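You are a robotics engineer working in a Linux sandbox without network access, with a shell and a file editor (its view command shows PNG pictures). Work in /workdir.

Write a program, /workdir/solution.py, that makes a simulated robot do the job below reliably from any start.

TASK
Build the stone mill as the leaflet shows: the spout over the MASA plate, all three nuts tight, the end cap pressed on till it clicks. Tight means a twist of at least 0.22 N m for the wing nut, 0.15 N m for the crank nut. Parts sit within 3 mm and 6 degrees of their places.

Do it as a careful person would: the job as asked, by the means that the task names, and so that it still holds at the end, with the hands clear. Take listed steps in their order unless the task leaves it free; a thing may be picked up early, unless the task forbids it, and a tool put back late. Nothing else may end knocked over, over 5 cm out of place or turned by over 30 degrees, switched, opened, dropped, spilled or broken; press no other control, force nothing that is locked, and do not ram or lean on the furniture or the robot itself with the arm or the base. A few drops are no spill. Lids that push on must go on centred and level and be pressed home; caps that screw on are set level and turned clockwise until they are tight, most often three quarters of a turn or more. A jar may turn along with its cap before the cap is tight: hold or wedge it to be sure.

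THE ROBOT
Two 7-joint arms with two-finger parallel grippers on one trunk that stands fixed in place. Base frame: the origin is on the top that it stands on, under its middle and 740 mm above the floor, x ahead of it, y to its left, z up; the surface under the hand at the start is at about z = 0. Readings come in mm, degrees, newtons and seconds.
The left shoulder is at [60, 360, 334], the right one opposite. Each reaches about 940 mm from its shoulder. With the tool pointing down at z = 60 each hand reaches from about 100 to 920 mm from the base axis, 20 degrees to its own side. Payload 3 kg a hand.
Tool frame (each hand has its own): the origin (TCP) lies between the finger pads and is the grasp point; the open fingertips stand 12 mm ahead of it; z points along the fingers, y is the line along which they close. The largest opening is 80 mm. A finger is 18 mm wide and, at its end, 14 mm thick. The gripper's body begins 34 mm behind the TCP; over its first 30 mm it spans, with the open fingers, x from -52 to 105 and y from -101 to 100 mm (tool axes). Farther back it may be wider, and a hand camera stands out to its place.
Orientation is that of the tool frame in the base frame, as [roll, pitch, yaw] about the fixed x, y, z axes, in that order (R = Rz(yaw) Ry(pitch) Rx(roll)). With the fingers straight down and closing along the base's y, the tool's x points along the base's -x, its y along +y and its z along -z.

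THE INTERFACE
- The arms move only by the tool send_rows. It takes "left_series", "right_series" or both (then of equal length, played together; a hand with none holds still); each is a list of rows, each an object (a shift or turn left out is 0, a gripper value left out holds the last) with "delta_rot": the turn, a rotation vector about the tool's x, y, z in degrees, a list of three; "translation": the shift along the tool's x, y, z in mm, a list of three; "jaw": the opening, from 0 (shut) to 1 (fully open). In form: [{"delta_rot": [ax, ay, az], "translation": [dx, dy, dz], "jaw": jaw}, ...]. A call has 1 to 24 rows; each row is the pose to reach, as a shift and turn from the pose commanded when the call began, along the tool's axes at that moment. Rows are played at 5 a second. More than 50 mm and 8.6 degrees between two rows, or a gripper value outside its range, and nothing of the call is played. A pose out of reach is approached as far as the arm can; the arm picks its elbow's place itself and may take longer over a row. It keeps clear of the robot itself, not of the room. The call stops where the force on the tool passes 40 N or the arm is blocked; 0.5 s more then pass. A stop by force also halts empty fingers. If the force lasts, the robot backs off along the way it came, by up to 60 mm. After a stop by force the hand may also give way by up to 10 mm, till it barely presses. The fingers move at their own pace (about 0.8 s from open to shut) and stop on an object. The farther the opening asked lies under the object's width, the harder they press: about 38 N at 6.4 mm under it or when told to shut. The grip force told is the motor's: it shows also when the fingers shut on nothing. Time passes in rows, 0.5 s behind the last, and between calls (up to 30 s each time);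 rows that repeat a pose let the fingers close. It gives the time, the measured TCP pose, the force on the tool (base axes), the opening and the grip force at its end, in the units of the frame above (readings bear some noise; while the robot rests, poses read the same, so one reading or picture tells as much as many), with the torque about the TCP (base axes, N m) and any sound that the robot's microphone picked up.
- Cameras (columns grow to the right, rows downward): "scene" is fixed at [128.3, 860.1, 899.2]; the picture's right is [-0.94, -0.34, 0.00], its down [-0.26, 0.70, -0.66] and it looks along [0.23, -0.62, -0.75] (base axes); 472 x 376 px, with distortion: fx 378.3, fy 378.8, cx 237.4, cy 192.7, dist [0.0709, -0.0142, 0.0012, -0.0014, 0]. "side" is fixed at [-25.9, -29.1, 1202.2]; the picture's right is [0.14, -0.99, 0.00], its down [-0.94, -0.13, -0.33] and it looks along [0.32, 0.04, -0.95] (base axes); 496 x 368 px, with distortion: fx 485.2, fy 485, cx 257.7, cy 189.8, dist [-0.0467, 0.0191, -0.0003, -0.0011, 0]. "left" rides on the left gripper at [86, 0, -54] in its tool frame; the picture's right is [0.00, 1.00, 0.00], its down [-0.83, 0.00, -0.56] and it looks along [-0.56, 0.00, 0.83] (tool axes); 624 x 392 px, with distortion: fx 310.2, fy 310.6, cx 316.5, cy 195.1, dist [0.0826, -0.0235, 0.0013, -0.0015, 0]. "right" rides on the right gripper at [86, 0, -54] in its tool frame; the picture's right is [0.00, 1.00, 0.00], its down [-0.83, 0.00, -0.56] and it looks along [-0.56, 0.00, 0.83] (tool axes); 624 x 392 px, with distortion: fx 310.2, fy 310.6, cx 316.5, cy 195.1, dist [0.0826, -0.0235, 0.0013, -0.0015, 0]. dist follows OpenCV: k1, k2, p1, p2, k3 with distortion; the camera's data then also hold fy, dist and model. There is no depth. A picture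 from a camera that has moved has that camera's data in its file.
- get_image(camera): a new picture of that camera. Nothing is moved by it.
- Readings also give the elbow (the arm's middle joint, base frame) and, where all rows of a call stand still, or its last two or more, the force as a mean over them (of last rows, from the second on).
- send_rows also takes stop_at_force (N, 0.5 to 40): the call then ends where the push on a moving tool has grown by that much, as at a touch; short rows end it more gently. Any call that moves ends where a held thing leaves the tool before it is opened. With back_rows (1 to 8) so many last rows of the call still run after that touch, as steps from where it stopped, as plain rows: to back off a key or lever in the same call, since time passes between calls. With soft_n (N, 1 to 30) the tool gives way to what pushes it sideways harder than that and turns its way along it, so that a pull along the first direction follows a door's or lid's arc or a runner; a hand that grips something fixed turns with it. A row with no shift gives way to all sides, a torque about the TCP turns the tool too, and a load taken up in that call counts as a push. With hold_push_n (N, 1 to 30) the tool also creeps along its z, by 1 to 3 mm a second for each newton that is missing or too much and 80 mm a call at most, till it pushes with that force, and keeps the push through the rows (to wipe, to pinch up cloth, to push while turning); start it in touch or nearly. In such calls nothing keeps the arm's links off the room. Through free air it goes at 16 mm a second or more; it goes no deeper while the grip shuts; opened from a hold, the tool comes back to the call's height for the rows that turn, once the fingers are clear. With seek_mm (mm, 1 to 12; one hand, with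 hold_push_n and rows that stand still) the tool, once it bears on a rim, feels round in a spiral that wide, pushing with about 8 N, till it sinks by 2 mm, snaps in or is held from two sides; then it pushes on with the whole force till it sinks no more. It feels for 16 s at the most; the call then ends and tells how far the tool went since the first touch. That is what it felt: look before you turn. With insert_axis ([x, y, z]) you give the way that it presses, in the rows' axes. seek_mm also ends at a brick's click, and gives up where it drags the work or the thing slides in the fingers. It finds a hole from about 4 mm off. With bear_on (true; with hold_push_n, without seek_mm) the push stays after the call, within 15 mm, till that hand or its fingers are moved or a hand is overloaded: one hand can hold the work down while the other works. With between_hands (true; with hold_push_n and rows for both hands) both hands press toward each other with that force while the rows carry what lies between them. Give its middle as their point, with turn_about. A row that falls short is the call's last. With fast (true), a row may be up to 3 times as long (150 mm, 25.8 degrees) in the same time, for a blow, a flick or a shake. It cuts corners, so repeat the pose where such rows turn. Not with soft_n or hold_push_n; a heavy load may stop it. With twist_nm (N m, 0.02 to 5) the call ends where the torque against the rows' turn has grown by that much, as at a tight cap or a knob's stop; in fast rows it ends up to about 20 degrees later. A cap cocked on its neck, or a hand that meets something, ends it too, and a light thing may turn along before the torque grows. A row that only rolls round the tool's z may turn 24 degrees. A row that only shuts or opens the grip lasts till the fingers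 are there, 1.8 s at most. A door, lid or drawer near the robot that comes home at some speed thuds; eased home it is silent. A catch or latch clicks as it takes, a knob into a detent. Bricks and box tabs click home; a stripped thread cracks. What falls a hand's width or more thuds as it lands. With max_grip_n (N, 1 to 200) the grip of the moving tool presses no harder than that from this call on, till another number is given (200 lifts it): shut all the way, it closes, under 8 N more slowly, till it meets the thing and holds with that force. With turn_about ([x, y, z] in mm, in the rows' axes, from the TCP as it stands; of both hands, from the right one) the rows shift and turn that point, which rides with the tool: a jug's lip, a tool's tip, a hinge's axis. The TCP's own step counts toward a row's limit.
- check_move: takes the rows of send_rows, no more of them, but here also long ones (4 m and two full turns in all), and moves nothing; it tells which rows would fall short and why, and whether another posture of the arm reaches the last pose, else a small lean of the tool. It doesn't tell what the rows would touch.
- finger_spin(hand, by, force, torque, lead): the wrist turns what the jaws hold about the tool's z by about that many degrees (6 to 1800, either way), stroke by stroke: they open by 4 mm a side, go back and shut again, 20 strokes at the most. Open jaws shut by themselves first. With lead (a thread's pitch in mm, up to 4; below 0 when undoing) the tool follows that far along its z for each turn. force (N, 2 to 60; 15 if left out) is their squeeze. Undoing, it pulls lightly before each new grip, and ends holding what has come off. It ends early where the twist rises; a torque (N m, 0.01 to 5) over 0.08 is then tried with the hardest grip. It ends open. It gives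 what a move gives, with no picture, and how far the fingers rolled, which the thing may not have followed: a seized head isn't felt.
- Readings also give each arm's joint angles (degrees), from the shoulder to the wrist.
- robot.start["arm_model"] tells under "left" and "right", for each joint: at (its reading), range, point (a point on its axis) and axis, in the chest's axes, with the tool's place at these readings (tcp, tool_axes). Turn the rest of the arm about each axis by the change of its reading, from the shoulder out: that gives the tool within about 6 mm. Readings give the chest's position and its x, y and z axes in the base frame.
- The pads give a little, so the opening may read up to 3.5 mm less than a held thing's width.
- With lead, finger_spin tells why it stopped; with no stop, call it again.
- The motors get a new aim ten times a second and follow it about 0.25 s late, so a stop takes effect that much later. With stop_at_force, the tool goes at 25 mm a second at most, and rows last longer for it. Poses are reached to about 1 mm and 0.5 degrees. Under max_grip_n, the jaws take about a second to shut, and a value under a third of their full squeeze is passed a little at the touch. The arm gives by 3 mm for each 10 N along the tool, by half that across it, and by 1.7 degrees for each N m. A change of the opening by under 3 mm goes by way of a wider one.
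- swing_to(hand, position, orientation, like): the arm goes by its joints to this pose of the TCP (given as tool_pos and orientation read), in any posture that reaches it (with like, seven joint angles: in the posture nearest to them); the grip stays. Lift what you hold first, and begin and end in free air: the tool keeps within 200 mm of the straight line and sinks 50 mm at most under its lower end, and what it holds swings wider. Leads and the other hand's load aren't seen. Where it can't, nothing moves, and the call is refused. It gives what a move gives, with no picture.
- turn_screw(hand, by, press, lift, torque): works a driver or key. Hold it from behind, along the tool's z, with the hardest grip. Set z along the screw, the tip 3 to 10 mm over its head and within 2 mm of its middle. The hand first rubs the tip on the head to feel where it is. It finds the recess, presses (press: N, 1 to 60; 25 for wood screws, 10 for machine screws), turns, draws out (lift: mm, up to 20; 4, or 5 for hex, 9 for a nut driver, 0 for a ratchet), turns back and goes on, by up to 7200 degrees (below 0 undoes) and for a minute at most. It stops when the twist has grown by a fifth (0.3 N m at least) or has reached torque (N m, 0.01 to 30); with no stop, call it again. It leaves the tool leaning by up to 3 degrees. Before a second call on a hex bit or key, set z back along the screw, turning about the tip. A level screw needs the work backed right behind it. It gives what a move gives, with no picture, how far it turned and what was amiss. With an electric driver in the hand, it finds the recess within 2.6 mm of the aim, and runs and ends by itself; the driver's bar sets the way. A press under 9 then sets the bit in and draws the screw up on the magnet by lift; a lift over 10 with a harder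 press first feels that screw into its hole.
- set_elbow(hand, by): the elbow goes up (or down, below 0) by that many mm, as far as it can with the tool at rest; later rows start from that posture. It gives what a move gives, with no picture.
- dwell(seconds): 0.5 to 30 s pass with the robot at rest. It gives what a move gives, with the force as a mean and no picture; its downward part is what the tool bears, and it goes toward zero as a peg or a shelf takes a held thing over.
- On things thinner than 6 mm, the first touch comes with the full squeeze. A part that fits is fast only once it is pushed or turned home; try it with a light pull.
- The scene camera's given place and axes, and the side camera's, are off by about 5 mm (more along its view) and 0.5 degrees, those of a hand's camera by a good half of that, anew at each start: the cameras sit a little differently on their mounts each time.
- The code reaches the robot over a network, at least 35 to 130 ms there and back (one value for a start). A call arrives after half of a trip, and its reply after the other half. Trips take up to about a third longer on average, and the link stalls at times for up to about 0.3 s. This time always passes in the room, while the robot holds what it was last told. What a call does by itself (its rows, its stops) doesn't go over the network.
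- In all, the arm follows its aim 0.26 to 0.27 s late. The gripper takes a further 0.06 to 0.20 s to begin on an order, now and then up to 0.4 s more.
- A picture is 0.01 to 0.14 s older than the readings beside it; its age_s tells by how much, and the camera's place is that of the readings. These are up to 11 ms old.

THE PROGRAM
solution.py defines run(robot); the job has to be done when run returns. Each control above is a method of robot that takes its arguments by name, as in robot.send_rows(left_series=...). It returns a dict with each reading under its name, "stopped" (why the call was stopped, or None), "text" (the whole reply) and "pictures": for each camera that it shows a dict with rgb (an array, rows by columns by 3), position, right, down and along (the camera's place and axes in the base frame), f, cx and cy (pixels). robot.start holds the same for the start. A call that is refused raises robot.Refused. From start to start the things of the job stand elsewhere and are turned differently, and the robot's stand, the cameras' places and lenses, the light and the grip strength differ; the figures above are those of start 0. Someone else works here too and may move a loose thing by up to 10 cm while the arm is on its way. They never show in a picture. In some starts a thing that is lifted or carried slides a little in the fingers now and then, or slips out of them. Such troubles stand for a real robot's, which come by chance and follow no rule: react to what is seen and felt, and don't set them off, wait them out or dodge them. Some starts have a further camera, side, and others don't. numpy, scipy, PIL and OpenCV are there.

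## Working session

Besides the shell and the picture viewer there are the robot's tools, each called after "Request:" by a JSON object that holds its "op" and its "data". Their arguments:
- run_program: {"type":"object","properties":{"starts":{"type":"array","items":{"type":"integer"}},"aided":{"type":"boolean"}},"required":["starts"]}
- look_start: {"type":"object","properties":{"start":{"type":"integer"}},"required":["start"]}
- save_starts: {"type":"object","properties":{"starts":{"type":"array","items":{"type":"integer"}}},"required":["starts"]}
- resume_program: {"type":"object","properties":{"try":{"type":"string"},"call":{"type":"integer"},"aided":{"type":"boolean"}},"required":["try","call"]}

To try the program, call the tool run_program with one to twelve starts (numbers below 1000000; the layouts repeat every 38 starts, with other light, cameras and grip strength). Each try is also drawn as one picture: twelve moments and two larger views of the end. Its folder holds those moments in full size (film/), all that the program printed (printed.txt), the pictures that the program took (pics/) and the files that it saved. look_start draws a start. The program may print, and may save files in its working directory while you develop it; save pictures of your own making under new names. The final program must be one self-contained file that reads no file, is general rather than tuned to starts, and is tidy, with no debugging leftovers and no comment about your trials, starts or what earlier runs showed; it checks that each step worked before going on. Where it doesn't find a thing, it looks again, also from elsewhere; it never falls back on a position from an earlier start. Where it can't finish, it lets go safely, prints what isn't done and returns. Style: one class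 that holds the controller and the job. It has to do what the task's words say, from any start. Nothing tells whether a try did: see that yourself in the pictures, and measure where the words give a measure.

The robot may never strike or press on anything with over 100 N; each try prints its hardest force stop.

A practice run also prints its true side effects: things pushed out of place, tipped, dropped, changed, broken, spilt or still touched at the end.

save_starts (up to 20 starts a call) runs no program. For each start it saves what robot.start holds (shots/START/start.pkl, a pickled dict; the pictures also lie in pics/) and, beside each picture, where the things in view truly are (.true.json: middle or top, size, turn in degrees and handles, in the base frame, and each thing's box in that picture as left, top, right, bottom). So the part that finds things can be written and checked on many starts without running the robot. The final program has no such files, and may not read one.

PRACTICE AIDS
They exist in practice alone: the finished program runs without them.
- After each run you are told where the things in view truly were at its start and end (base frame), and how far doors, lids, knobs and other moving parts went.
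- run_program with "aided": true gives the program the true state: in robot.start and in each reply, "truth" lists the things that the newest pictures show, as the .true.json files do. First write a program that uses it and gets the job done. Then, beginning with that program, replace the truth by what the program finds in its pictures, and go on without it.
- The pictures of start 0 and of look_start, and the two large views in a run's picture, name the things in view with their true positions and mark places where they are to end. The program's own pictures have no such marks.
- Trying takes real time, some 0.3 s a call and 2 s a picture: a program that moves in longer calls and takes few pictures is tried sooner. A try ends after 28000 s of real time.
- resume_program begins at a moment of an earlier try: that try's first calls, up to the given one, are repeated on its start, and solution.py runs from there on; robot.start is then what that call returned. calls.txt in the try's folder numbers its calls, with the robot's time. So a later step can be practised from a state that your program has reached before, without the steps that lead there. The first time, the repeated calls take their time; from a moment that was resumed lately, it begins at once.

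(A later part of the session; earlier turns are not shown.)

```bash
cd /workdir; ls runs/033_start40 | grep endcap; cat dev/ov.py; cat src/d_vision.py
```

```text
ck_endcap.pkl
v034_endcap-look_from_above.pkl
v687_endcap-look_from_above.pkl
v691_endcap-come_down.pkl
v693_endcap-come_down.pkl
v696_endcap-pick.pkl
v701_endcap-carry.pkl
v703_endcap-seat.pkl
v707_endcap-feel_in.pkl
v711_endcap-feel_in.pkl
v715_endcap-feel_in.pkl
v719_endcap-feel_in.pkl
v723_endcap-feel_in.pkl
v727_endcap-feel_in.pkl
v731_endcap-feel_in.pkl
v735_endcap-feel_in.pkl
v739_endcap-feel_in.pkl
v743_endcap-feel_in.pkl
v747_endcap-feel_in.pkl
v751_endcap-feel_in.pkl
v755_endcap-feel_in.pkl
v759_endcap-feel_in.pkl
v767_endcap-check_seat.pkl
v770_endcap-look_from_above.pkl
from dv import *
def shapeof(n):return KINDS[n if n in KINDS else n.split(' ',1)[1]].shape
def show(v,names=None,size=500,full=False,pad=14):
    items=[]
    for h,l in v.load.items():
        if l and h==v.hand:items.append((l[0],shapeof(l[0]),v.tool@l[1]))
    held=[l[0] for l in v.load.values() if l]
    for n,(P,s) in v.world.items():
        if P is not None and n not in held and (s or (names and n in names)):items.append((n,shapeof(n),P))
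    items.append(('base',BASE,v.base))
    if names:items.sort(key=lambda i:i[0] not in names)
    if full:
        im=cv2.resize(np.ascontiguousarray(v.rgb[::-1,::-1,::-1]),None,fx=size/624,fy=size/624,interpolation=cv2.INTER_AREA if size<624 else cv2.INTER_CUBIC)
        cv2.putText(im,v.name[:28],(3,12),0,.42,(255,0,0),1);return im
    return overlay(v,[i[1:] for i in items],size,label=v.name[:30],pad=pad)
def V(run,n):return loadv(glob.glob(f'/workdir/runs/{run}/v{n:03d}_*.pkl')[0])
if __name__=='__main__':
    run=sys.argv[1];ims=[]
    full='full' in sys.argv;size=next((int(a[2:]) for a in sys.argv if a.startswith('s=')),500);cols=next((int(a[2:]) for a in sys.argv if a.startswith('c=')),3)
    for a in sys.argv[2:]:
        if a[0].isdigit():
            n,*names=a.split(':');ims.append(show(V(run,int(n)),names,size,full))
    mont(ims,'/workdir/v/a.png',cols)


# ---------------------------------------------------------------- pictures and edges

FINGER = solid(loft([(-36, 20, 9, 12, 0), (-24, 18, 9, 11.5, 0), (-6, 7.5, 8.5, 10, 0), (12, 7, 8, 9.5, 0)]))
OPPONENT = np.array([[0.3, 0.5, 0.2], [0.9, -0.9, 0.0], [0.4, 0.4, -0.8]], np.float32)


def make_view(picture, opening):
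    """A picture with its lens, and the camera's pose as it is told."""
    told = shift(*picture["position"])
    told[:3, :3] = Rotation.from_matrix(np.c_[picture["right"], picture["down"], picture["along"]]).as_matrix()
    rgb = np.ascontiguousarray(picture["rgb"][..., :3])
    return Record(rgb=rgb, told=told, camera=told, tool=told @ inv(MOUNT), opening=opening, tints=None,
                  tones=cv2.GaussianBlur(rgb.astype(np.float32) @ OPPONENT.T, (0, 0), 0.6),
                  focal=np.array([picture["f"], picture.get("fy", picture["f"])], float),
                  centre=np.array([picture["cx"], picture["cy"]], float),
                  lens=np.array(picture.get("dist", np.zeros(5)), float))


def project(view, points):
    """Pixels of points given in the camera's frame."""
    flat = np.clip(points[..., :2] / np.maximum(points[..., 2:], 1), -1.6, 1.6)
    x, y = flat[..., 0], flat[..., 1]
    k1, k2, p1, p2, k3 = view.lens
    r = np.minimum(x * x + y * y, 2)
    gain = 1 + r * (k1 + r * (k2 + r * k3))
    bent = np.stack([x * gain + 2 * p1 * x * y + p2 * (r + 2 * x * x),
                     y * gain + 2 * p2 * x * y + p1 * (r + 2 * y * y)], -1)
    return bent * view.focal + view.centre


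def pixels_of(view, points):
    return project(view, apply(inv(view.camera), points))


def rays_of(view, pixels):
    matrix = np.array([[view.focal[0], 0, view.centre[0]], [0, view.focal[1], view.centre[1]], [0, 0, 1]])
    flat = cv2.undistortPoints(np.asarray(pixels, float).reshape(-1, 1, 2), matrix, view.lens)[:, 0]
    return np.c_[flat, np.ones(len(flat))] @ view.camera[:3, :3].T


def on_level(view, pixels, height):
    """Where the pixels' rays meet the level plane at this height."""
    rays, eye = rays_of(view, pixels), view.camera[:3, 3]
    return eye + rays * ((height - eye[2]) / np.minimum(rays[:, 2:], -1e-3))


def table_points(view):
    """Where each pixel's ray meets the level of the table top."""
    height, width = view.rgb.shape[:2]
    pixels = np.stack(np.meshgrid(np.arange(1.5, width, 4), np.arange(1.5, height, 4)), -1)
    return cv2.resize(on_level(view, pixels, 0).reshape(*pixels.shape[:2], 3), (width, height))


def in_picture(view, pixels, border=3):
    size = np.array(view.rgb.shape[1::-1])
    return ((pixels > border) & (pixels < size - 1 - border)).all(-1)


def sample(image, pixels):
    """The image's values at pixels (n, m, 2)."""
    maps = pixels.astype(np.float32)
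    return cv2.remap(image, maps[..., 0], maps[..., 1], cv2.INTER_LINEAR, borderMode=cv2.BORDER_REPLICATE)


def finger_bodies(tool, opening):
    return [(FINGER, tool @ turn(z=angle) @ shift(opening / 2)) for angle in (90, -90)]


def outline(piece, section, spacing):
    """Points round one section of a loft, with their tangents."""
    z, x, hx, hy, r = section
    if hx == hy == 0:
        angle = np.linspace(0, 2 * np.pi, max(12, int(2 * np.pi * r / spacing)), endpoint=False) + 0.05
        c, s = np.cos(angle), np.sin(angle)
        return np.c_[x + r * c, piece.y + r * s, 0 * c + z], np.c_[-s, c, 0 * c]
    sides = [line((x - hx, piece.y + k * (hy + r), z), (x + hx, piece.y + k * (hy + r), z), spacing) for k in (-1, 1)]
    sides += [line((x + k * (hx + r), piece.y - hy, z), (x + k * (hx + r), piece.y + hy, z), spacing) for k in (-1, 1)]
    return tuple(np.vstack(part) for part in zip(*sides))


def line(start, end, spacing):
    start, end = np.array(start, float), np.array(end, float)
    count = max(1, int(round(norm(end - start) / spacing)))
    shares = (np.arange(count)[:, None] + 0.5) / count
    return start + shares * (end - start), np.tile(unit(end - start), (count, 1))


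def creases(shape):
    """The shape's sharp edges: points, tangents, the normals of both faces and the inner angle."""
    if shape.edges is None:
        pieces = []
        for piece in shape.lofts:
            spacing = np.clip(piece.sections[:, 2:].max() / 8, 1.2, 5)
            pieces += [outline(piece, section, spacing) for section in piece.sections]
            if not piece.sections[:, 4].any():
                for a, b in product((-1, 1), repeat=2):
                    corners = [(x + a * hx, piece.y + b * hy, z) for z, x, hx, hy, _ in piece.sections]
                    pieces += [line(p, q, spacing) for p, q in zip(corners, corners[1:])]
        points, tangents = (np.vstack(part) for part in zip(*pieces))
        across = unit(np.cross(tangents, (0.31, 0.57, 0.76)))
        basis = np.stack([across, np.cross(tangents, across)], 1)

        def direction(angle):
            return np.stack([np.cos(angle), np.sin(angle)], -1) @ basis

        angles = np.arange(60) * np.pi / 30
        inside = distance(shape, points[:, None] + 0.25 * direction(angles[None])) < 0
        begins = inside & ~np.roll(inside, 1, 1)
        first, span = angles[begins.argmax(1)] - np.pi / 60, inside.mean(1) * 2 * np.pi
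        normals = direction(np.c_[first - np.pi / 2, first + span + np.pi / 2])
        keep = (begins.sum(1) == 1) & (np.abs(span - np.pi) > 0.15)
        shape.edges = points[keep], tangents[keep], normals[keep], np.degrees(span[keep])
    return shape.edges


def contours(shape, eye):
    """Points, tangents and normals where the round sides turn away from the eye."""
    found = [np.zeros((3, 0, 3))]
    for piece in shape.lofts:
        if piece.hole or piece.sections[:, 2:4].any():
            continue
        for (z0, x, _, _, r0), (z1, _, _, _, r1) in zip(piece.sections, piece.sections[1:]):
            z, r = line((z0, r0, 0), (z1, r1, 0), np.clip((z1 - z0) / 14, 1.2, 4))[0].T[:2]
            slope, dx, dy = (r1 - r0) / (z1 - z0), eye[0] - x, eye[1] - piece.y
            cosine = (r0 + slope * (eye[2] - z0)) / max(np.hypot(dx, dy), 1e-6)
            for side in (-1, 1) * bool(abs(cosine) < 1):
                angle = np.arctan2(dy, dx) + side * np.arccos(cosine)
                c, s, ones = np.cos(angle), np.sin(angle), np.ones((len(z), 1))
                found.append(np.array([np.c_[x + r * c, piece.y + r * s, z], ones * unit(np.array([slope * c, slope * s, 1])),
                                       ones * unit(np.array([c, s, -slope]))]))
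    points, tangents, normals = np.concatenate(found, 1)
    keep = distance(shape, points + 0.2 * normals) > 0.05
    keep &= distance(shape, points - 0.2 * normals) < 0
    return points[keep], tangents[keep], normals[keep]


def unhidden(points, eye, bodies):
    """Which points the eye sees past the bodies."""
    rays, ranges = unit(eye - points), norm(eye - points, axis=1)
    clear = np.ones(len(points), bool)
    for shape, pose in bodies:
        origin, ray = (points - pose[:3, 3]) @ pose[:3, :3], rays @ pose[:3, :3]
        ends = (np.array([shape.low, shape.high])[:, None] - origin) / np.where(np.abs(ray) < 1e-9, 1e-9, ray)
        gone, last = np.maximum(ends.min(0).max(1), 0.6), np.minimum(ends.max(0).min(1), ranges)
        for _ in range(40):
            going = np.flatnonzero(clear & (gone < last))
            if not len(going):
                break
            gap = distance(shape, origin[going] + gone[going, None] * ray[going])
            clear[going[gap < 0]] = False
            gone[going] += np.maximum(gap, 1.2)
    return clear


def seen_edges(view, shape, seen_as, others=()):
    """Points, tangents and weights of the edges that show of a shape at this pose in the camera's frame."""
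    eye = inv(seen_as)[:3, 3]
    points, tangents, normals, inner = creases(shape)
    facing = (normals * unit(eye - points)[:, None]).sum(-1) > 0.03
    sharpness = np.clip((np.abs(inner - 180) - 25) / 65, 0, 1)
    weights = np.where(inner < 180, np.where(facing.all(1), 0.7 * sharpness, facing.any(1)),
                       0.3 * sharpness * facing.all(1))
    weights = weights * np.where(points[:, 2] < shape.low[2] + 0.1, 0.5, 1)
    more_points, more_tangents, more_normals = contours(shape, eye)
    outward = np.vstack([unit(normals.sum(1)), more_normals])
    points, tangents = np.vstack([points, more_points]), np.vstack([tangents, more_tangents])
    weights = np.r_[weights, np.ones(len(more_points))]
    weights *= np.minimum(1.3 * norm(np.cross(tangents, unit(eye - points)), axis=1), 1)
    keep = (weights > 0.1) & in_picture(view, project(view, apply(seen_as, points)))
    back = inv(view.camera @ seen_as)
    bodies = [(shape, np.eye(4))] + [(other, back @ pose) for other, pose in others]
    keep[keep] = unhidden(points[keep] + 0.3 * outward[keep], eye, bodies)
    return points[keep], tangents[keep], weights[keep]


def edge_pixels(view, points, tangents, seen_as):
    """Pixels of edge points and the unit normals of the edges in the picture."""
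    pixels = project(view, apply(seen_as, points))
    along = unit(project(view, apply(seen_as, points + 0.1 * tangents)) - pixels)
    return pixels, along[..., ::-1] * (1, -1)


def edge_profiles(view, pixels, normals, reach):
    """Offsets along the normals, and how strong an edge of that direction lies at each."""
    offsets = np.arange(-reach - 1, reach + 1.01, 0.5)
    spots = pixels[:, None] + offsets[:, None] * normals[:, None]
    before, middle, after = (sample(view.tones, spots + k * normals[:, None, ::-1] * (1, -1)) for k in (-1, 0, 1))
    tones = (before + middle + after) / 3
    level = ndimage.uniform_filter1d(tones[..., 0], 9, axis=1)[:, 1:-1] + 25
    across = norm(tones[:, 2:] - tones[:, :-2], axis=2)
    return offsets[1:-1], np.maximum(across - 0.25 * norm(after - before, axis=2)[:, 1:-1], 0) / level


def edge_merits(view, pixels, normals, reach):
    """Offsets along the normals, how surely an edge lies at each (0 to 1), and the profiles that tell so."""
    offsets, strength = edge_profiles(view, pixels, normals, reach)
    left, middle, right = strength[:, :-2], strength[:, 1:-1], strength[:, 2:]
    merit = middle ** 2 / (middle ** 2 + 0.04 ** 2) * (middle >= left) * (middle > right)
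    return offsets[1:-1], merit, (left, middle, right)


def nearest_edges(view, pixels, normals, reach):
    """For each pixel the offset of the likeliest edge within reach, and its strength from 0 to 1."""
    offsets, merit, profiles = edge_merits(view, pixels, normals, reach)
    best = (merit * (profiles[1] + 0.1) ** 0.3 * np.exp(-(offsets / (0.8 * reach)) ** 2)).argmax(1)
    a, b, c, merit = (values[np.arange(len(best)), best] for values in (*profiles, merit))
    return offsets[best] + 0.25 * np.clip((c - a) / np.maximum(2 * b - a - c, 1e-6), -1, 1), merit


def search_edges(sights, seen_as, spread):
    """The values, anywhere within the spread, that lay the most edges onto edges: a narrowing random search."""
    random, skip = np.random.default_rng(0), sum(len(sight[1]) for sight in sights) // 400 + 1
    sights = [(view, *(part[::skip] for part in edges)) for view, *edges in sights]
    poses = [seen_as(0.01 * step) for step in np.vstack([0 * spread, np.diag(spread)])]
    lines = [edge_pixels(view, points, tangents, pose) for (view, points, tangents, _), pose in zip(sights, poses[0])]
    slopes = np.hstack([[100 * ((project(sight[0], apply(moved[k], sight[1])) - pixels) * normals).sum(1) for moved in poses[1:]]
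                        for k, (sight, (pixels, normals)) in enumerate(zip(sights, lines))]).astype(np.float32)
    reach = int(np.clip(2.5 * np.percentile(norm(slopes, axis=0), 80), 3, 40))
    merits = [edge_merits(sight[0], *line, reach) for sight, line in zip(sights, lines)]
    merit = np.vstack([m * np.minimum(profiles[1] / 0.25, 1) ** 0.3 for _, m, profiles in merits])
    weights, middle = np.concatenate([sight[3] for sight in sights]), merit.shape[1] // 2
    shape = np.linalg.eigh(slopes * weights @ slopes.T / weights.sum())
    best, step = np.zeros((1, len(spread))), 1e3
    for blur in np.geomspace(max(reach / 9, 1.2), 0.8, 4):
        bell = np.exp(-(np.arange(-int(4 * blur), int(4 * blur) + 1) / (2 * blur)) ** 2)
        near = np.exp(ndimage.grey_dilation(np.log(merit + 1e-3), structure=np.log(bell)[None], mode="constant", cval=-7))
        near = np.pad(near * weights[:, None] / weights.sum(), ((0, 0), (1, 1)))
        sizes = np.minimum(1.1, step / np.sqrt(np.maximum(shape[0], 1e-9)))
        trials = np.vstack([best, best[random.integers(len(best), size=1500)]
                            + random.normal(size=(1500, len(spread))) * sizes @ shape[1].T])
        cells = np.clip(2 * (trials.astype(np.float32) @ slopes) + middle + 1.5, 0, near.shape[1] - 1).astype(np.int32)
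        scores = near.ravel()[cells + near.shape[1] * np.arange(len(near))].sum(1) - (trials ** 2).sum(1) / 100
        best, step = trials[np.argsort(-scores)[:20]], 0.7 * blur
    return best[0] * spread


def fit_edges(sights, seen_as, spread, reaches, start=0.0):
    """Finds the values that lay edges best onto pictures.

    sights holds (view, edge points, tangents, weights); seen_as(values) gives each sight's pose in its
    camera's frame. The values are expected within spread of zero. Returns them with the
    share of each sight's edges that is borne out.
    """
    spread = np.array(spread, float)
    values = np.zeros(len(spread)) + start
    used = [k for k, sight in enumerate(sights) if len(sight[1])]

    def match(reach):
        poses = seen_as(values)
        for k in used:
            view, points, tangents, weights = sights[k]
            pixels, normals = edge_pixels(view, points, tangents, poses[k])
            offsets, merit = nearest_edges(view, pixels, normals, reach)
            yield k, pixels + offsets[:, None] * normals, normals, weights * merit, offsets

    for reach in np.repeat(reaches, 2) if used else ():
        matches = list(match(reach))

        def misses(trial):
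            poses = seen_as(trial)
            return np.concatenate([((project(sights[k][0], apply(poses[k], sights[k][1])) - found) * normals).sum(1)
                                   for k, found, normals, _, _ in matches])

        trust = np.concatenate([m[3] for m in matches])
        miss = misses(values)
        slopes = np.array([misses(values + 0.01 * step) - miss for step in np.eye(len(values))]).T / 0.01
        change = np.zeros(len(values))
        for _ in range(5):
            weight = 0.25 * trust / (1 + ((miss + slopes @ change) / (0.3 * reach)) ** 2) ** 2
            change = -np.linalg.solve(slopes.T @ (weight[:, None] * slopes) + np.diag(spread ** -2.0),
                                      slopes.T @ (weight * miss) + values / spread ** 2)
        values = values + change
    support = np.zeros(len(sights))
    for k, _, _, trust, offsets in match(2):
        support[k] = (trust * np.exp(-(offsets / 0.9) ** 2)).sum() / (sights[k][3].sum() + 1)
    return values, support


def viewpoint(target, away, elevation=90.0, bearing=0.0):
    """The tool pose whose camera looks at the target from so far away, facing along the bearing."""
    facing = turn(z=bearing) @ turn(y=elevation - 55.77) @ DOWN @ MOUNT
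    facing[:3, 3] = np.array(target) - away * facing[:3, 2]
    return facing @ inv(MOUNT)
```

```bash
cd /workdir; cat src/e_find.py src/f_kinds.py
```

```text
# ---------------------------------------------------------------- colours, and finding things by them

GREY, RED, BRASS, HANDLE, BOARD = (-0.21, 0.34), (0.55, 0.26), (0.05, -0.5), (0.14, -0.17), (0.11, 0.14)
GLARE = (-0.24, 0.15)
CELL = 2.0
ON_TABLE = (3, 3, 0.01, 0.01, 0.01, 5)
NEAR_TABLE = (1.5, 1.5, 1.2, 0.01, 0.01, 2)
SNUG = (0.5, 0.3, 0.5, 0.5, 0.7, 0.7)


def tints_of(view):
    """Each pixel's redness, blueness and lightness, as logarithms, compared with the table top."""
    if view.tints is None:
        red, green, blue = cv2.split(np.log(cv2.GaussianBlur(view.rgb.astype(np.float32), (0, 0), 0.7) + 4))
        tints = np.dstack([red - green, blue - green, green])
        table = np.array([0.27, -0.45, 5.0], np.float32)
        for tolerance in (0.2, 0.1, 0.06):
            wooden = tints[(np.abs(tints[..., :2] - table[:2]) < tolerance).all(2)]
            if len(wooden) > 3000:
                table = np.median(wooden, 0)
        view.tints = tints - table
    return view.tints


def share_of(tints, colours):
    """How much of one of the colours there is in each tint, from 0 (bare table) to 1."""
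    shares = []
    for a, b in colours:
        along = (tints[..., 0] * a + tints[..., 1] * b) / (a * a + b * b)
        beside = (tints[..., 0] * b - tints[..., 1] * a) / (a * a + b * b) / np.maximum(along, 0.7)
        share = np.clip(1.5 * along - 0.25, 0, 1) * np.exp(-(beside / 0.55) ** 4)
        shares.append(np.clip(tints[..., 2] / 0.12 - 1, 0, 1) * (tints[..., 0] < -0.08) if (a, b) == GLARE else share)
    return np.max(shares, 0)


def bare_table(view):
    tints = tints_of(view)
    return (np.abs(tints[..., 0] - 0.01) < 0.065) & (np.abs(tints[..., 1] + 0.02) < 0.13) & (tints[..., 2] > -0.8)


def covered(view, bodies, margin=2):
    """The pixels behind the bodies, holes and all."""
    mask = np.zeros(view.rgb.shape[:2], np.uint8)
    for shape, pose in bodies:
        for piece in (p for p in shape.lofts if not p.hole):
            rings = [apply(inv(view.camera) @ pose, outline(piece, section, 8)[0]) for section in piece.sections]
            for points in map(np.vstack, zip(rings, rings[1:])):
                points = np.linspace(points, points.mean(0), 4)[:3].reshape(-1, 3)
                if (points[:, 2] > 10).any():
                    cv2.fillConvexPoly(mask, cv2.convexHull(project(view, points[points[:, 2] > 10]).astype(np.int32)), 1)
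    return cv2.dilate(mask, np.ones((2 * margin + 1,) * 2, np.uint8)) > 0


def table_grid(xs, ys, cell=CELL):
    return np.stack(np.meshgrid(np.arange(*xs, cell), np.arange(*ys, cell), [0.0], indexing="ij"), -1)[:, :, 0]


def level_map(views, images, grid, height):
    """The mean of the views' images, laid onto a level plane, and how well each cell was seen."""
    total, weights = 0, 1e-6
    for view, image in zip(views, images):
        local = apply(inv(view.camera), grid + (0, 0, height))
        pixels = project(view, local)
        weight = in_picture(view, pixels) * (local[..., 2] > 30) * sample(view.open.astype(np.float32), pixels)
        weight = weight * (abs(view.camera[2, 3] - height) / norm(local, axis=-1)) ** 6
        total, weights = total + weight * sample(image.astype(np.float32), pixels), weights + weight
    return (total / weights).astype(np.float32), weights


def footprint(shape, rest):
    """A filter for level maps that answers to the shape's outline from above, as it rests on the table."""
    corners = apply(rest, list(product(*zip(shape.low, shape.high))))
    half = CELL * np.ceil(norm(corners[:, :2], axis=1).max() / CELL + 5)
    grid = table_grid((-half, half + 1), (-half, half + 1))
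    inside = np.any([distance(shape, apply(inv(rest), grid + (0, 0, z))) < 0.5
                     for z in np.arange(1, corners[:, 2].max(), 4)], 0)
    away = ndimage.distance_transform_edt(~inside)
    around = (away > 1) & (away < 5)
    return (inside / inside.sum() - around / around.sum()).astype(np.float32)


def likely_places(evidence, grid, shape, rest, period, count, allowed=True):
    """The poses at which the shape's footprint matches a level map best."""
    kernel = footprint(shape, rest)
    middle = (len(kernel) - 1) / 2
    yaws = np.arange(0, max(period, 1), np.clip(300 / middle, 4, 20))
    best, best_yaw = np.full(evidence.shape, -1, np.float32), np.zeros(evidence.shape, np.float32)
    for yaw in yaws:
        turned = cv2.warpAffine(kernel, cv2.getRotationMatrix2D((middle, middle), yaw, 1), kernel.shape)
        answer = cv2.filter2D(evidence, -1, turned, borderType=cv2.BORDER_CONSTANT)
        best_yaw[answer > best] = yaw
        best = np.maximum(best, answer)
    peaks = np.argwhere((best == ndimage.maximum_filter(best, 9)) & (best > 0.1) & allowed)
    peaks = peaks[np.argsort(-best[tuple(peaks.T)])[:count]]
    return [shift(*grid[i, j]) @ turn(z=best_yaw[i, j]) @ rest for i, j in peaks]


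def overlap(views, shape, pose, colours):
    """How well the shape's silhouette and the colours' patches agree, from 0 to 1."""
    both, either = 0.0, 1e-6
    for view in views:
        corners = apply(inv(view.camera) @ pose, list(product(*zip(shape.low, shape.high))))
        spots = np.clip(project(view, corners), 0, view.rgb.shape[1::-1])
        low, high = spots.min(0) - 5, spots.max(0) + 5
        pixels = np.stack(np.meshgrid(*np.linspace(low, high, 36).T), -1).reshape(-1, 2)
        usable = in_picture(view, pixels) & (sample(view.open.astype(np.float32), pixels[None])[0] > 0.5)
        if usable.sum() < 100:
            continue
        inside = np.zeros(len(pixels), bool)
        inside[usable] = ~unhidden(on_level(view, pixels[usable], -1), view.camera[:3, 3], [(shape, pose)])
        near = usable & ndimage.binary_dilation(inside.reshape(36, 36), iterations=5).ravel()
        if near.any():
            shares = share_of(sample(tints_of(view), pixels[near][None])[0], colours)
            both, either = both + np.minimum(shares, inside[near]).sum(), either + np.maximum(shares, inside[near]).sum()
    return both / (either + 20)


def fit_pose(views, shape, pose, spread, others=(), pivot=None, searches=2):
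    """The pose near the given one that fits the edges in the views best, and the share of edges borne out.

    spread tells how far it may shift and turn along the axes of the pivot, a level frame if left out.
    """
    frame, spread = shift(*pose[:3, 3]) if pivot is None else pivot, np.array(spread, float)
    before, after, values = np.array([inv(view.camera) @ frame for view in views]), inv(frame) @ pose, np.zeros(6)
    for stage in range(searches + 1):
        sights = [(view, *seen_edges(view, shape, ahead @ twist(values) @ after, finger_bodies(view.tool, view.opening) + list(others)))
                  for view, ahead in zip(views, before)]
        shown = [k for k, sight in enumerate(sights) if len(sight[1]) > 5]
        if not shown:
            return pose, 0.0
        sights = [sights[k] for k in shown]
        if stage < searches:
            values = values + search_edges(sights, lambda six: before[shown] @ twist(values + six) @ after, spread / 2 ** stage)
    values, support = fit_edges(sights, lambda six: before[shown] @ twist(six) @ after, spread, (2.5, 1.5), values)
    return frame @ twist(values) @ after, np.average(support, weights=[sight[3].sum() for sight in sights])


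def pad_edges(opening):
    """Points, tangents and weights of the outline of both dark finger pads, in the tool's frame."""
    corners = [(9, 0, 9.1), (9, 9, 9.1), (9, 9, -6), (9, 8, -6), (-9, 8, -6), (-9, 0, -6), (-9, 0, 1)]
    lines = [line(*ends, 0.7) for k, ends in enumerate(zip(corners, corners[1:])) if k != 2]
    points, tangents = (np.vstack([part[1:-1] for part in parts]) for parts in zip(*lines))
    points[:, 1] += opening / 2
    mirror = np.array([1, -1, 1])
    return np.vstack([points, points * mirror]), np.vstack([tangents, tangents * -mirror]), np.ones(2 * len(points))


def pad_view(views):
    """One camera's views merged into a view in which only its own fingers stay sharp."""
    merged = Record(**vars(views[0]))
    merged.tones = np.mean([view.tones for view in views], 0)
    return merged


def rough_mount(view):
    """The camera's shift on its mount, to a millimetre, from where the dark pads lie in its picture."""
    points, tangents, _ = pad_edges(view.opening)
    shifts = np.array(list(product(np.arange(-8, 8.1, 0.5), np.arange(-8, 8.1, 0.5), range(-12, 13))))
    local, normals = apply(inv(MOUNT), points), edge_pixels(view, points, tangents, inv(MOUNT))[1]
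    light, contrasts = np.log(view.tones[..., 0] + 10), []
    for some in np.array_split(shifts, 10):
        pixels = project(view, local - some[:, None])
        contrasts.append(np.clip(sample(light, pixels + 2 * normals) - sample(light, pixels - 2 * normals), -0.5, 0.5).mean(1))
    return shift(*shifts[np.abs(np.concatenate(contrasts)).argmax()])


def not_bare(views, points):
    """Which points have no bare table behind them in any of the views, and whether two views saw them."""
    solid_there, seen = np.ones(points.shape[:-1], bool), np.zeros(points.shape[:-1], int)
    for view in views:
        local = apply(inv(view.camera), points)
        pixels = project(view, local)
        inside = in_picture(view, pixels) & (local[..., 2] > 30)
        solid_there &= ~(inside & (sample(view.bare, pixels) > 0.5))
        seen += inside & (sample(view.open.astype(np.float32), pixels) > 0.5)
    return solid_there, seen > 1


def large_patches(views, grid):
    """The cells in or by patches that are too large for a small part, and in which no view shows the table top."""
    for view in views:
        view.bare = cv2.erode((bare_table(view) & view.open).astype(np.float32), np.ones((3, 3)))
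    hidden = not_bare(views, grid + (0, 0, 4))[0].astype(np.uint8)
    large = cv2.morphologyEx(hidden, cv2.MORPH_OPEN, cv2.getStructuringElement(cv2.MORPH_ELLIPSE, (23, 23)))
    return cv2.dilate(large, np.ones((5, 5), np.uint8)) > 0


def best_views(views, point, count):
    """The views that show the point, nearest first."""
    showing = []
    for view in views:
        local = apply(inv(view.camera), [point])
        pixel = project(view, local)
        if local[0, 2] > 30 and in_picture(view, pixel, 8)[0] and view.open[int(pixel[0, 1]), int(pixel[0, 0])]:
            showing.append((norm(local), view))
    return [view for _, view in sorted(showing, key=lambda pair: pair[0])[:count]]


# ---------------------------------------------------------------- the kinds of parts and how to hold them

def pinch(point, azimuth, lean, width, cost=0.0, spare=11, roll=0.0, exact=True):
    """A grasp in a part's frame. The fingers close across the azimuth; a positive lean lifts the camera.

    A grasp that is not exact serves only to move the part about on the table.
    """
    pose = shift(*point) @ turn(z=azimuth) @ turn(x=roll) @ turn(y=lean) @ DOWN
    return Record(pose=pose, width=width, opening=min(width + spare, 80), offset=0.0, cost=cost, exact=exact)


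def over(floor, lean):
    """The height of the tool when its leaning fingertips are just over a floor."""
    return floor + TIP * np.cos(np.radians(lean)) + 9 * abs(np.sin(np.radians(lean)))


def lowest_tip(tool):
    return tool[2, 3] + TIP * tool[2, 2] - 9 * abs(tool[2, 0])


def round_pinches(floor, width, leans, exact_leans, step=15, x=0, cost=0.0):
    return [pinch((x, 0, over(floor, lean)), azimuth, lean, width, cost + abs(lean) / 25, exact=lean in exact_leans)
            for azimuth, lean in product(range(0, 360, step), leans)]


def turned(grasp, angle):
    return Record(**{**vars(grasp), "pose": turn(z=angle) @ grasp.pose})


def filling(shape):
    """Balls that cover the shape, for keeping it clear of things while it is carried."""
    step = np.clip(norm(shape.high - shape.low) / 14, 5, 13)
    axes = [np.linspace(low + 2, high - 2, int((high - low) / step) + 2) for low, high in zip(shape.low, shape.high)]
    points = np.array(list(product(*axes)))
    points = points[distance(shape, points) < 0.45 * step]
    return np.c_[points, np.full(len(points), 0.4 * step)]


def kind(shape, colours, level, period, grasps, outline_period=None, rest=np.eye(4)):
    """level is the height at which it shows best; period is the turn that leaves it as it was, 0 if any does."""
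    return Record(shape=shape, colours=colours, level=level, period=period, grasps=grasps, rest=rest, righted=[],
                  balls=filling(shape), outline_period=period if outline_period is None else outline_period)


def resting(shape, attitude):
    """The pose with this attitude in which the shape touches the table, with its middle over the origin."""
    skin = np.vstack([outline(piece, section, 3)[0] for piece in shape.lofts if not piece.hole for section in piece.sections])
    pose = shift(*-apply(attitude, shape.middle)) @ attitude
    return raised(pose, -apply(pose, skin)[:, 2].min())


def tipped(sort, angle, spin=0, point=None, width=None, reversible=False):
    """A kind as it lies when it has tipped over by the angle, to be pinched at the point or else as usual.

    Let go in a righted pose, it stands up, or falls on its side if it was upside down.
    """
    tilts = [angle, max(angle - 78, 0)] + [angle + 78] * reversible
    rest, *righted = (resting(sort.shape, turn(y=tilt) @ turn(z=spin)) for tilt in tilts)
    grasps = [pinch(apply(rest, point), side, lean, width, abs(lean) / 50, 14)
              for side, lean in product(SIDES, range(-42, 55, 6))] if point else []
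    for grasp in grasps:
        grasp.pose = inv(rest) @ grasp.pose
        for pose in (rest, righted[0], rest):
            grasp.pose = inv(pose) @ raised(pose @ grasp.pose, max(1.5 - lowest_tip(pose @ grasp.pose), 0))
    return Record(**{**vars(sort), "rest": rest, "righted": righted, "grasps": grasps or sort.grasps, "period": 360, "leeway": (3, 3, 2),
                     "outline_period": 0 if angle == 180 else 180 if reversible else 360, "level": apply(rest, sort.shape.middle)[2]})


SIDES = (0, 180)
LEANS = (0, 20, -20, 40, -40, 55)
KINDS = {
    "trough": kind(TROUGH, (GREY,), 12, 360, [
        turned(pinch((0, 78.1, over(5.5, lean)), side, lean, 3, abs(lean) / 20, 24), angle)
        for angle, side, lean in product(range(120, 421, 10), SIDES, (0, 20, -20))]),
    "runner stone": kind(RUNNER, (GREY, RED), 26, 90, round_pinches(29, 52, (42, 62), (42, 62), 5, cost=-1.5) + round_pinches(29, 52, (0, 20), ()), 0),
    "bed stone": kind(BED, (GREY,), 26, 90, [
        turned(pinch((0, 35.5, over(14.5, lean)), side, lean, 38, abs(lean) / 15, 14), angle)
        for angle, side, lean in product(range(0, 360, 90), SIDES, (0, 12, -12))], 0),
    "hopper": kind(HOPPER, (GREY,), 42, 0, [
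        turned(pinch((0, 52.5, 48), side, lean, 3, abs(lean) / 20, 50, 39 if side else -39), angle)
        for angle, side, lean in product(range(0, 360, 15), SIDES, (0, 20, -20))]),
    "bridge": kind(BRIDGE, (RED,), 12, 180, [
        pinch((x, 0, over(1, lean)), side, lean, 26, abs(lean) / 30 + abs(x) / 40)
        for x, side, lean in product((-55, -45, -35, 35, 45, 55), SIDES, (0, 15, -15, 30, -30))]),
    "spindle": kind(SPINDLE, (GREY,), 12, 90, [
        turned(pinch((np.sign(lean) * (over(1, 90 - abs(lean)) - 6), 0, z), 0, lean, 12, (z - 95) / 12 + abs(lean) / 60), angle)
        for angle, z, lean in product(range(0, 360, 90), (97, 108), (-90, -75, -60, -48, 68, 78, 90))],
        360, shift(-95, 0, 6) @ turn(y=90)),
    "crank": kind(CRANK, (RED,), 12, 360, [
        pinch((x, 0, over(floor, lean)), side, lean, width, abs(lean) / 25 + (x == 0) / 2)
        for (x, floor, width), side, lean in product(((-30, 1, 16), (0, 3, 24)), SIDES, LEANS)]
        + round_pinches(42, 7.6, LEANS, (), 30, -CRANK_ARM, 2)),
    "feed worm": kind(WORM, (GREY,), 42, 90, round_pinches(30, 25, (44, 56), (44, 56), 5, cost=-1.5) + round_pinches(24, 25, LEANS, ()), 0),
    "grip": kind(GRIP, (HANDLE,), 42, 0, round_pinches(28, 26, LEANS, (0, 20, -20))),
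    "bush": kind(BUSH, (BRASS, GLARE), 12, 0, round_pinches(13.5, 28, LEANS, (0,))),
    "crank nut": kind(CRANK_NUT, (BRASS, GLARE), 12, 0, round_pinches(5, 26, LEANS, (0,))),
    "wing nut": kind(WING_NUT, (GREY,), 12, 180, round_pinches(3.5, 16, LEANS, (0,), 180) + [
        turned(grasp, 90) for grasp in round_pinches(6, 36, LEANS, (), 180, cost=1)]),
    "end cap": kind(CAP, (GREY,), 12, 0, round_pinches(2, 19, LEANS, (0, 20, -20))),
}
RAKES = [pinch((0, 26, over(3, lean)), -90 if lean > 0 else 90, lean, 50, abs(lean) / 20) for lean in (-5, -15, -25, 15, 30, 40)]
FORKS = [pinch((-CRANK_ARM, 0, 30), 180 * (lean > 0) + skew, lean, 7.6, abs(skew) / 40, 28)
         for lean, skew in product((60, 75, 90, -48, -60, -75, -90), (0, 20, -20, 40, -40))]
NUT_STROKE, HANDY_CRANK_YAW = 52, 112
TIPPED = {
    "feed worm": [(90, 0, (0, 0, 25), 25, True)],
    "grip": [(90, 0, (0, 0, 27.6), 27, True)],
    "hopper": [(60,), (180, 0, (0, 0, 5), 59)],
    "bush": [(angle, 0, (0, 0, 17), 28) for angle in (68, 90, 180)],
    "crank nut": [(angle, 0, (0, 0, 11), 26) for angle in (90, 180)],
    "end cap": [(angle, 0, (0, 0, 8), 19) for angle in (90, 180)],
    "wing nut": [(97, 90, (0, 0, 17), 35), (51, 0, (0, 0, 6), 16)],
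    "crank": [(97, spin, (-CRANK_ARM, 0, 45), 7.6) for spin in (90, -90)],
}

for name, sort in KINDS.items():
    sort.push = {"runner stone": 4, "feed worm": 4, "grip": 5, "bush": 4}.get(name, 3)
    sort.slack = {"trough": 1.2, "bed stone": 1.5, "runner stone": 10, "feed worm": 8, "crank": 8, "bridge": 0.5}.get(name, 0)
    sort.pivot = 5 if name in ("trough", "spindle", "crank", "bridge", "bed stone", "hopper") else 1
    sort.leeway = {"spindle": (18, 5, 25), "bridge": (8, 5, 20), "wing nut": (3, 25, 25), "trough": (3, 4, 0), "bed stone": (2, 3, 0), "hopper": (2, 4, 0),
                   "crank": (3, 5, 0), "runner stone": (3, 15, 8), "feed worm": (4.5, 15, 4), "grip": (4.5, 15, 3)}.get(name, (5, 15, 25))
    sort.short = {"runner stone": 7, "feed worm": 2.5}.get(name, 0)
    sort.tipped = [tipped(sort, *way) for way in TIPPED.get(name, ())]


def spiral(radius, slack, phase):
    """Offsets (x, y, turn) that wind out to the radius and come back to the middle, while they rock by the slack."""
    count = int(np.clip(6 * radius + 2, 10, 22))
    shares = np.sqrt(np.arange(1, count + 1) / count)
    angles = phase + shares * min(count * 2.6 / radius, 2 * np.pi * radius / 0.9)
    out = np.c_[radius * shares * np.cos(angles), radius * shares * np.sin(angles), slack * np.sin(np.arange(1, count + 1) * 2 * np.pi / count)]
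    return np.vstack([out, 0.4 * out[-1], np.zeros(3)])


def part_span(shape):
    return (shape.high - shape.low)[:2].max()


def like_poses(pose, sort):
    """The poses in which a part of this kind looks and fits the same."""
    return [pose @ turn(z=angle) for angle in range(0, 360, sort.period or 30)]
```

```bash
cd /workdir/dev; export OMP_NUM_THREADS=1 OPENBLAS_NUM_THREADS=1; python3 ov.py 033_start40 "703:crank" "707:crank" "759:crank" 767 full s=780 c=2; cp ../v/a.png ../v/b.png; python3 ov.py 033_start40 "703:crank" "707:crank" "759:crank" "767:crank" s=700 c=2
```

```text
(no output)
```

View /workdir/v/b.png

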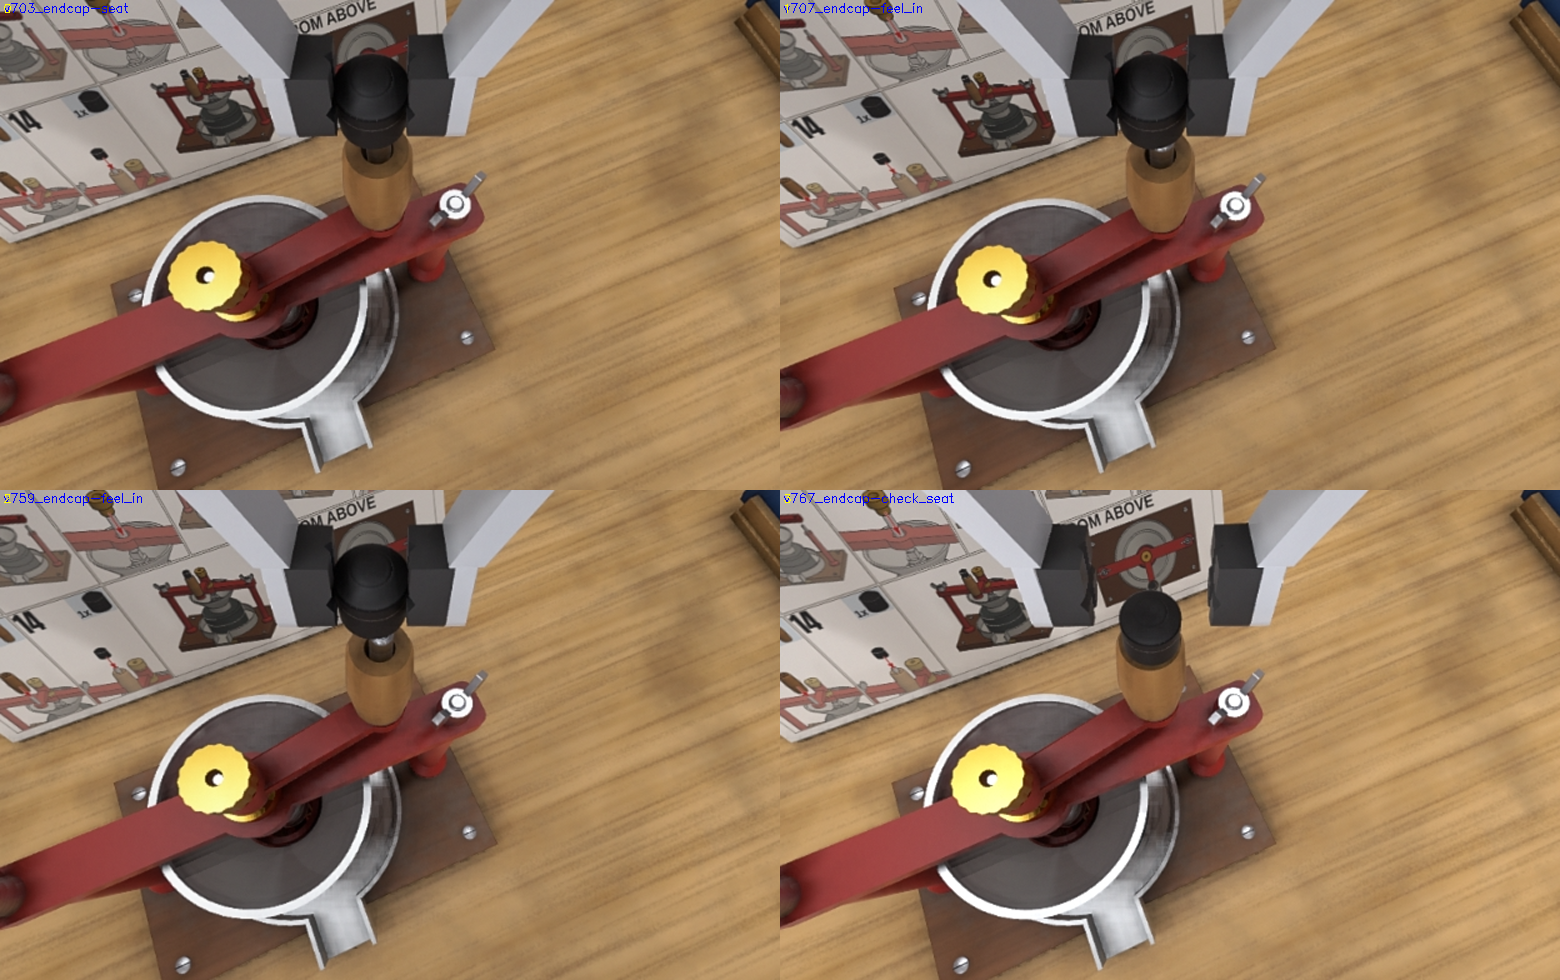

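View /workdir/v/a.png

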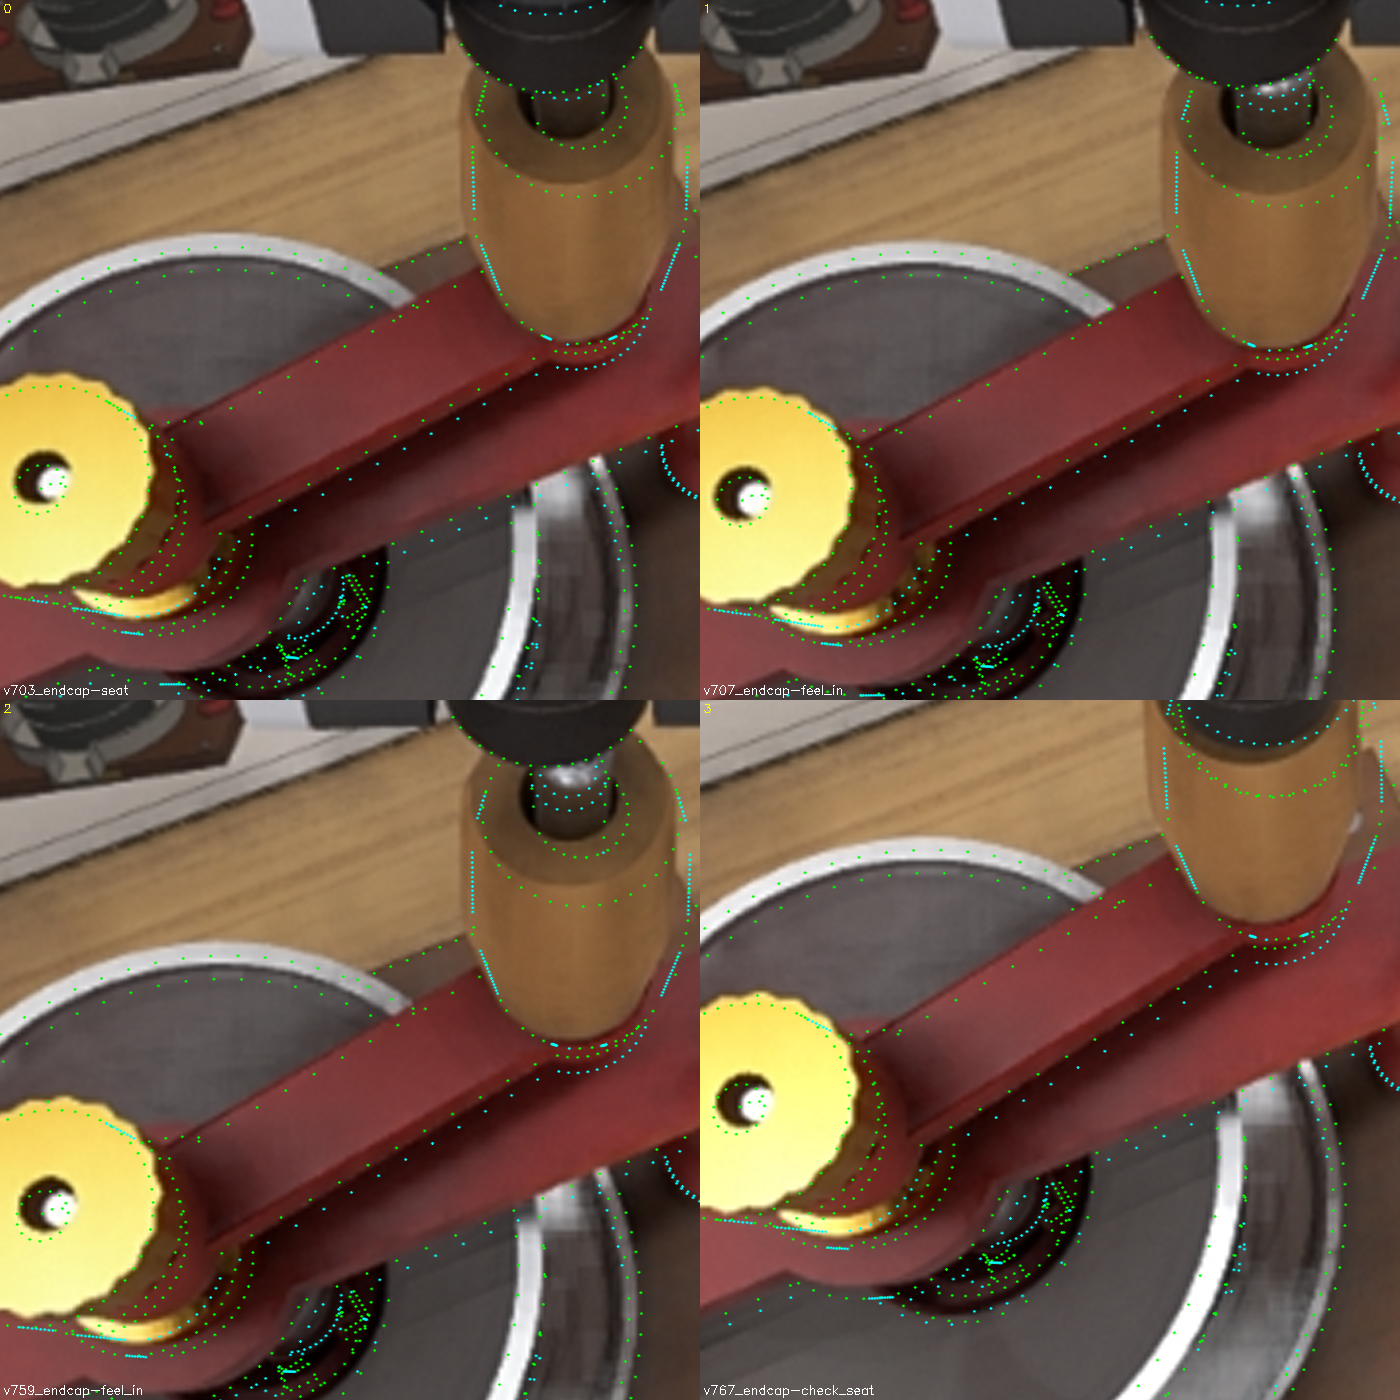

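```bash
cd /workdir/dev; cat t60.py; cat dv.py | head -40
```

```text
from t54 import *
def build(run,n):
    v=V(run,n);s=int(run.split('start')[1]);b=world(s%38);b.__class__=E;b.out=[];b.base=v.base;b.fixtures={'base':(BASE,v.base)}
    for k,(P,st) in v.world.items():b.parts[k].pose,b.parts[k].seated,b.parts[k].done=P,st,st
    for h,l in v.load.items():b.load[h]=l and Record(part=b.parts[l[0]],pose=l[1])
    b.q=[v];return b,v
if __name__=='__main__':
  ims=[]
  for run in ('026_start47','026_start55','026_start64'):
    fs=sorted(glob.glob(f'/workdir/runs/{run}/v*_grip-*')+glob.glob(f'/workdir/runs/{run}/v*_endcap-*')+glob.glob(f'/workdir/runs/{run}/v*_cranknut-*'))
    for f in fs:
        n=int(f.split('/v')[-1][:3]);b,v=build(run,n);c=b.parts['crank']
        if not c.seated or not any(a in f for a in('look_from_above','carry','seat')):continue
        if 'cranknut' in f:b.parts['crank nut'].done=False
        y0=yaw_of(c.pose);t=time.time()
        if 'look_from_above' in f:
            b.q=[v];b.find_crank();o=[x for x in b.out if len(x)==5][0];sup=o[3];sec=np.sort(o[4])[::-1][[3,6]]
        else:b.sight_mate(b.localise(v));sup=b.out[-1][-1];sec=''
        print(run,v.name[:26],f'{y0:.1f}->{yaw_of(c.pose):.1f}',untwist(inv(b.base)@c.pose)[:3],round(tilt_of(c.pose),1),round(sup,2),sec,f'{time.time()-t:.0f}s',flush=True)
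import sys;sys.path.insert(0,'/workdir/dev')
from mill import *
import mill,pickle,glob,time
from mont import mont
np.set_printoptions(precision=2,suppress=True,linewidth=170)
CAL={'left':[0.2,-0.55,-3.93,0.07,-0.1,-0.07],'right':[1.32,3.48,-2.28,0,-0.02,0.01]}
def oldview(n,run='004_start0'):
    p,_,l=pickle.load(open(f'/workdir/runs/{run}/{n}.pkl','rb'))
    h=min(('left','right'),key=lambda h:abs(norm(np.array(l[h+'_tool_pos'])-p['position'])-102))
    v=make_view(p,l[h+'_opening']);v.camera=v.told@twist(CAL[h]);v.name=n;v.hand=h;return v
def overlay(v,items,size=420,others=None,pad=14,flip=True,label=None,box=None):
    pts=[];ws=[]
    for shape,pose in items:
        rel=inv(v.camera)@pose
        P,t,w=seen_edges(v,shape,rel,finger_bodies(v.tool,v.opening)+[o for o in items if o[1] is not pose]+(others or []))
        pts.append(project(v,apply(rel,P)));ws.append(w)
    allp=np.vstack(pts);ws=np.concatenate(ws)
    ref=pts[0] if len(pts[0]) else np.array([[0,0],[623,391]])
    if box is not None:ref=np.array(box)
    lo=ref.min(0)-pad;hi=ref.max(0)+pad;c=(lo+hi)/2;k=size/(hi-lo).max()
    s=-k if flip else k
    M=np.array([[s,0,size/2-s*c[0]],[0,s,size/2-s*c[1]]])
    im=cv2.warpAffine(np.ascontiguousarray(v.rgb[:,:,::-1]),M,(size,size),flags=cv2.INTER_CUBIC)
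    for p,w in zip(allp@M[:,:2].T+M[:,2],ws):
        cv2.circle(im,(int(p[0]*16),int(p[1]*16)),12,(0,255,0) if w>.55 else (255,255,0),-1,cv2.LINE_AA,4)
    if label:cv2.putText(im,label,(3,size-6),0,.42,(255,255,255),1)
    return im
def fitpose(vs,shape,pose,spread=(5,5,.3,.05,.05,8),reaches=(6,4,2.5,1.5)):
    for _ in range(2):
        S=[(v,*seen_edges(v,shape,inv(v.camera)@pose,finger_bodies(v.tool,v.opening))) for v in vs]
        P=lambda x:shift(*pose[:3,3]+x[:3])@turn(*x[3:6])@shift(*-pose[:3,3])@pose
        x,sup=fit_edges(S,lambda x:[inv(v.camera)@P(x) for v in vs],spread,reaches)
        pose=P(x);reaches=reaches[-2:]
    return pose,sup
def loadv(f,cal=None):
    d=pickle.load(open(f,'rb'));d['rgb']=cv2.imdecode(d['rgb'],1)
    v=Record(**d);v.tints=None;v.tones=cv2.GaussianBlur(v.rgb.astype(np.float32)@OPPONENT.T,(0,0),0.6);v.name=f.split('/')[-1][:-4]
    if cal:v.camera=v.told@twist(cal[v.hand])
    return v
def runv(run,tag='',cal=None):return [loadv(f,cal) for f in sorted(glob.glob(f'/workdir/runs/{run}*/v[0-9]*_{tag}*.pkl'))]
```

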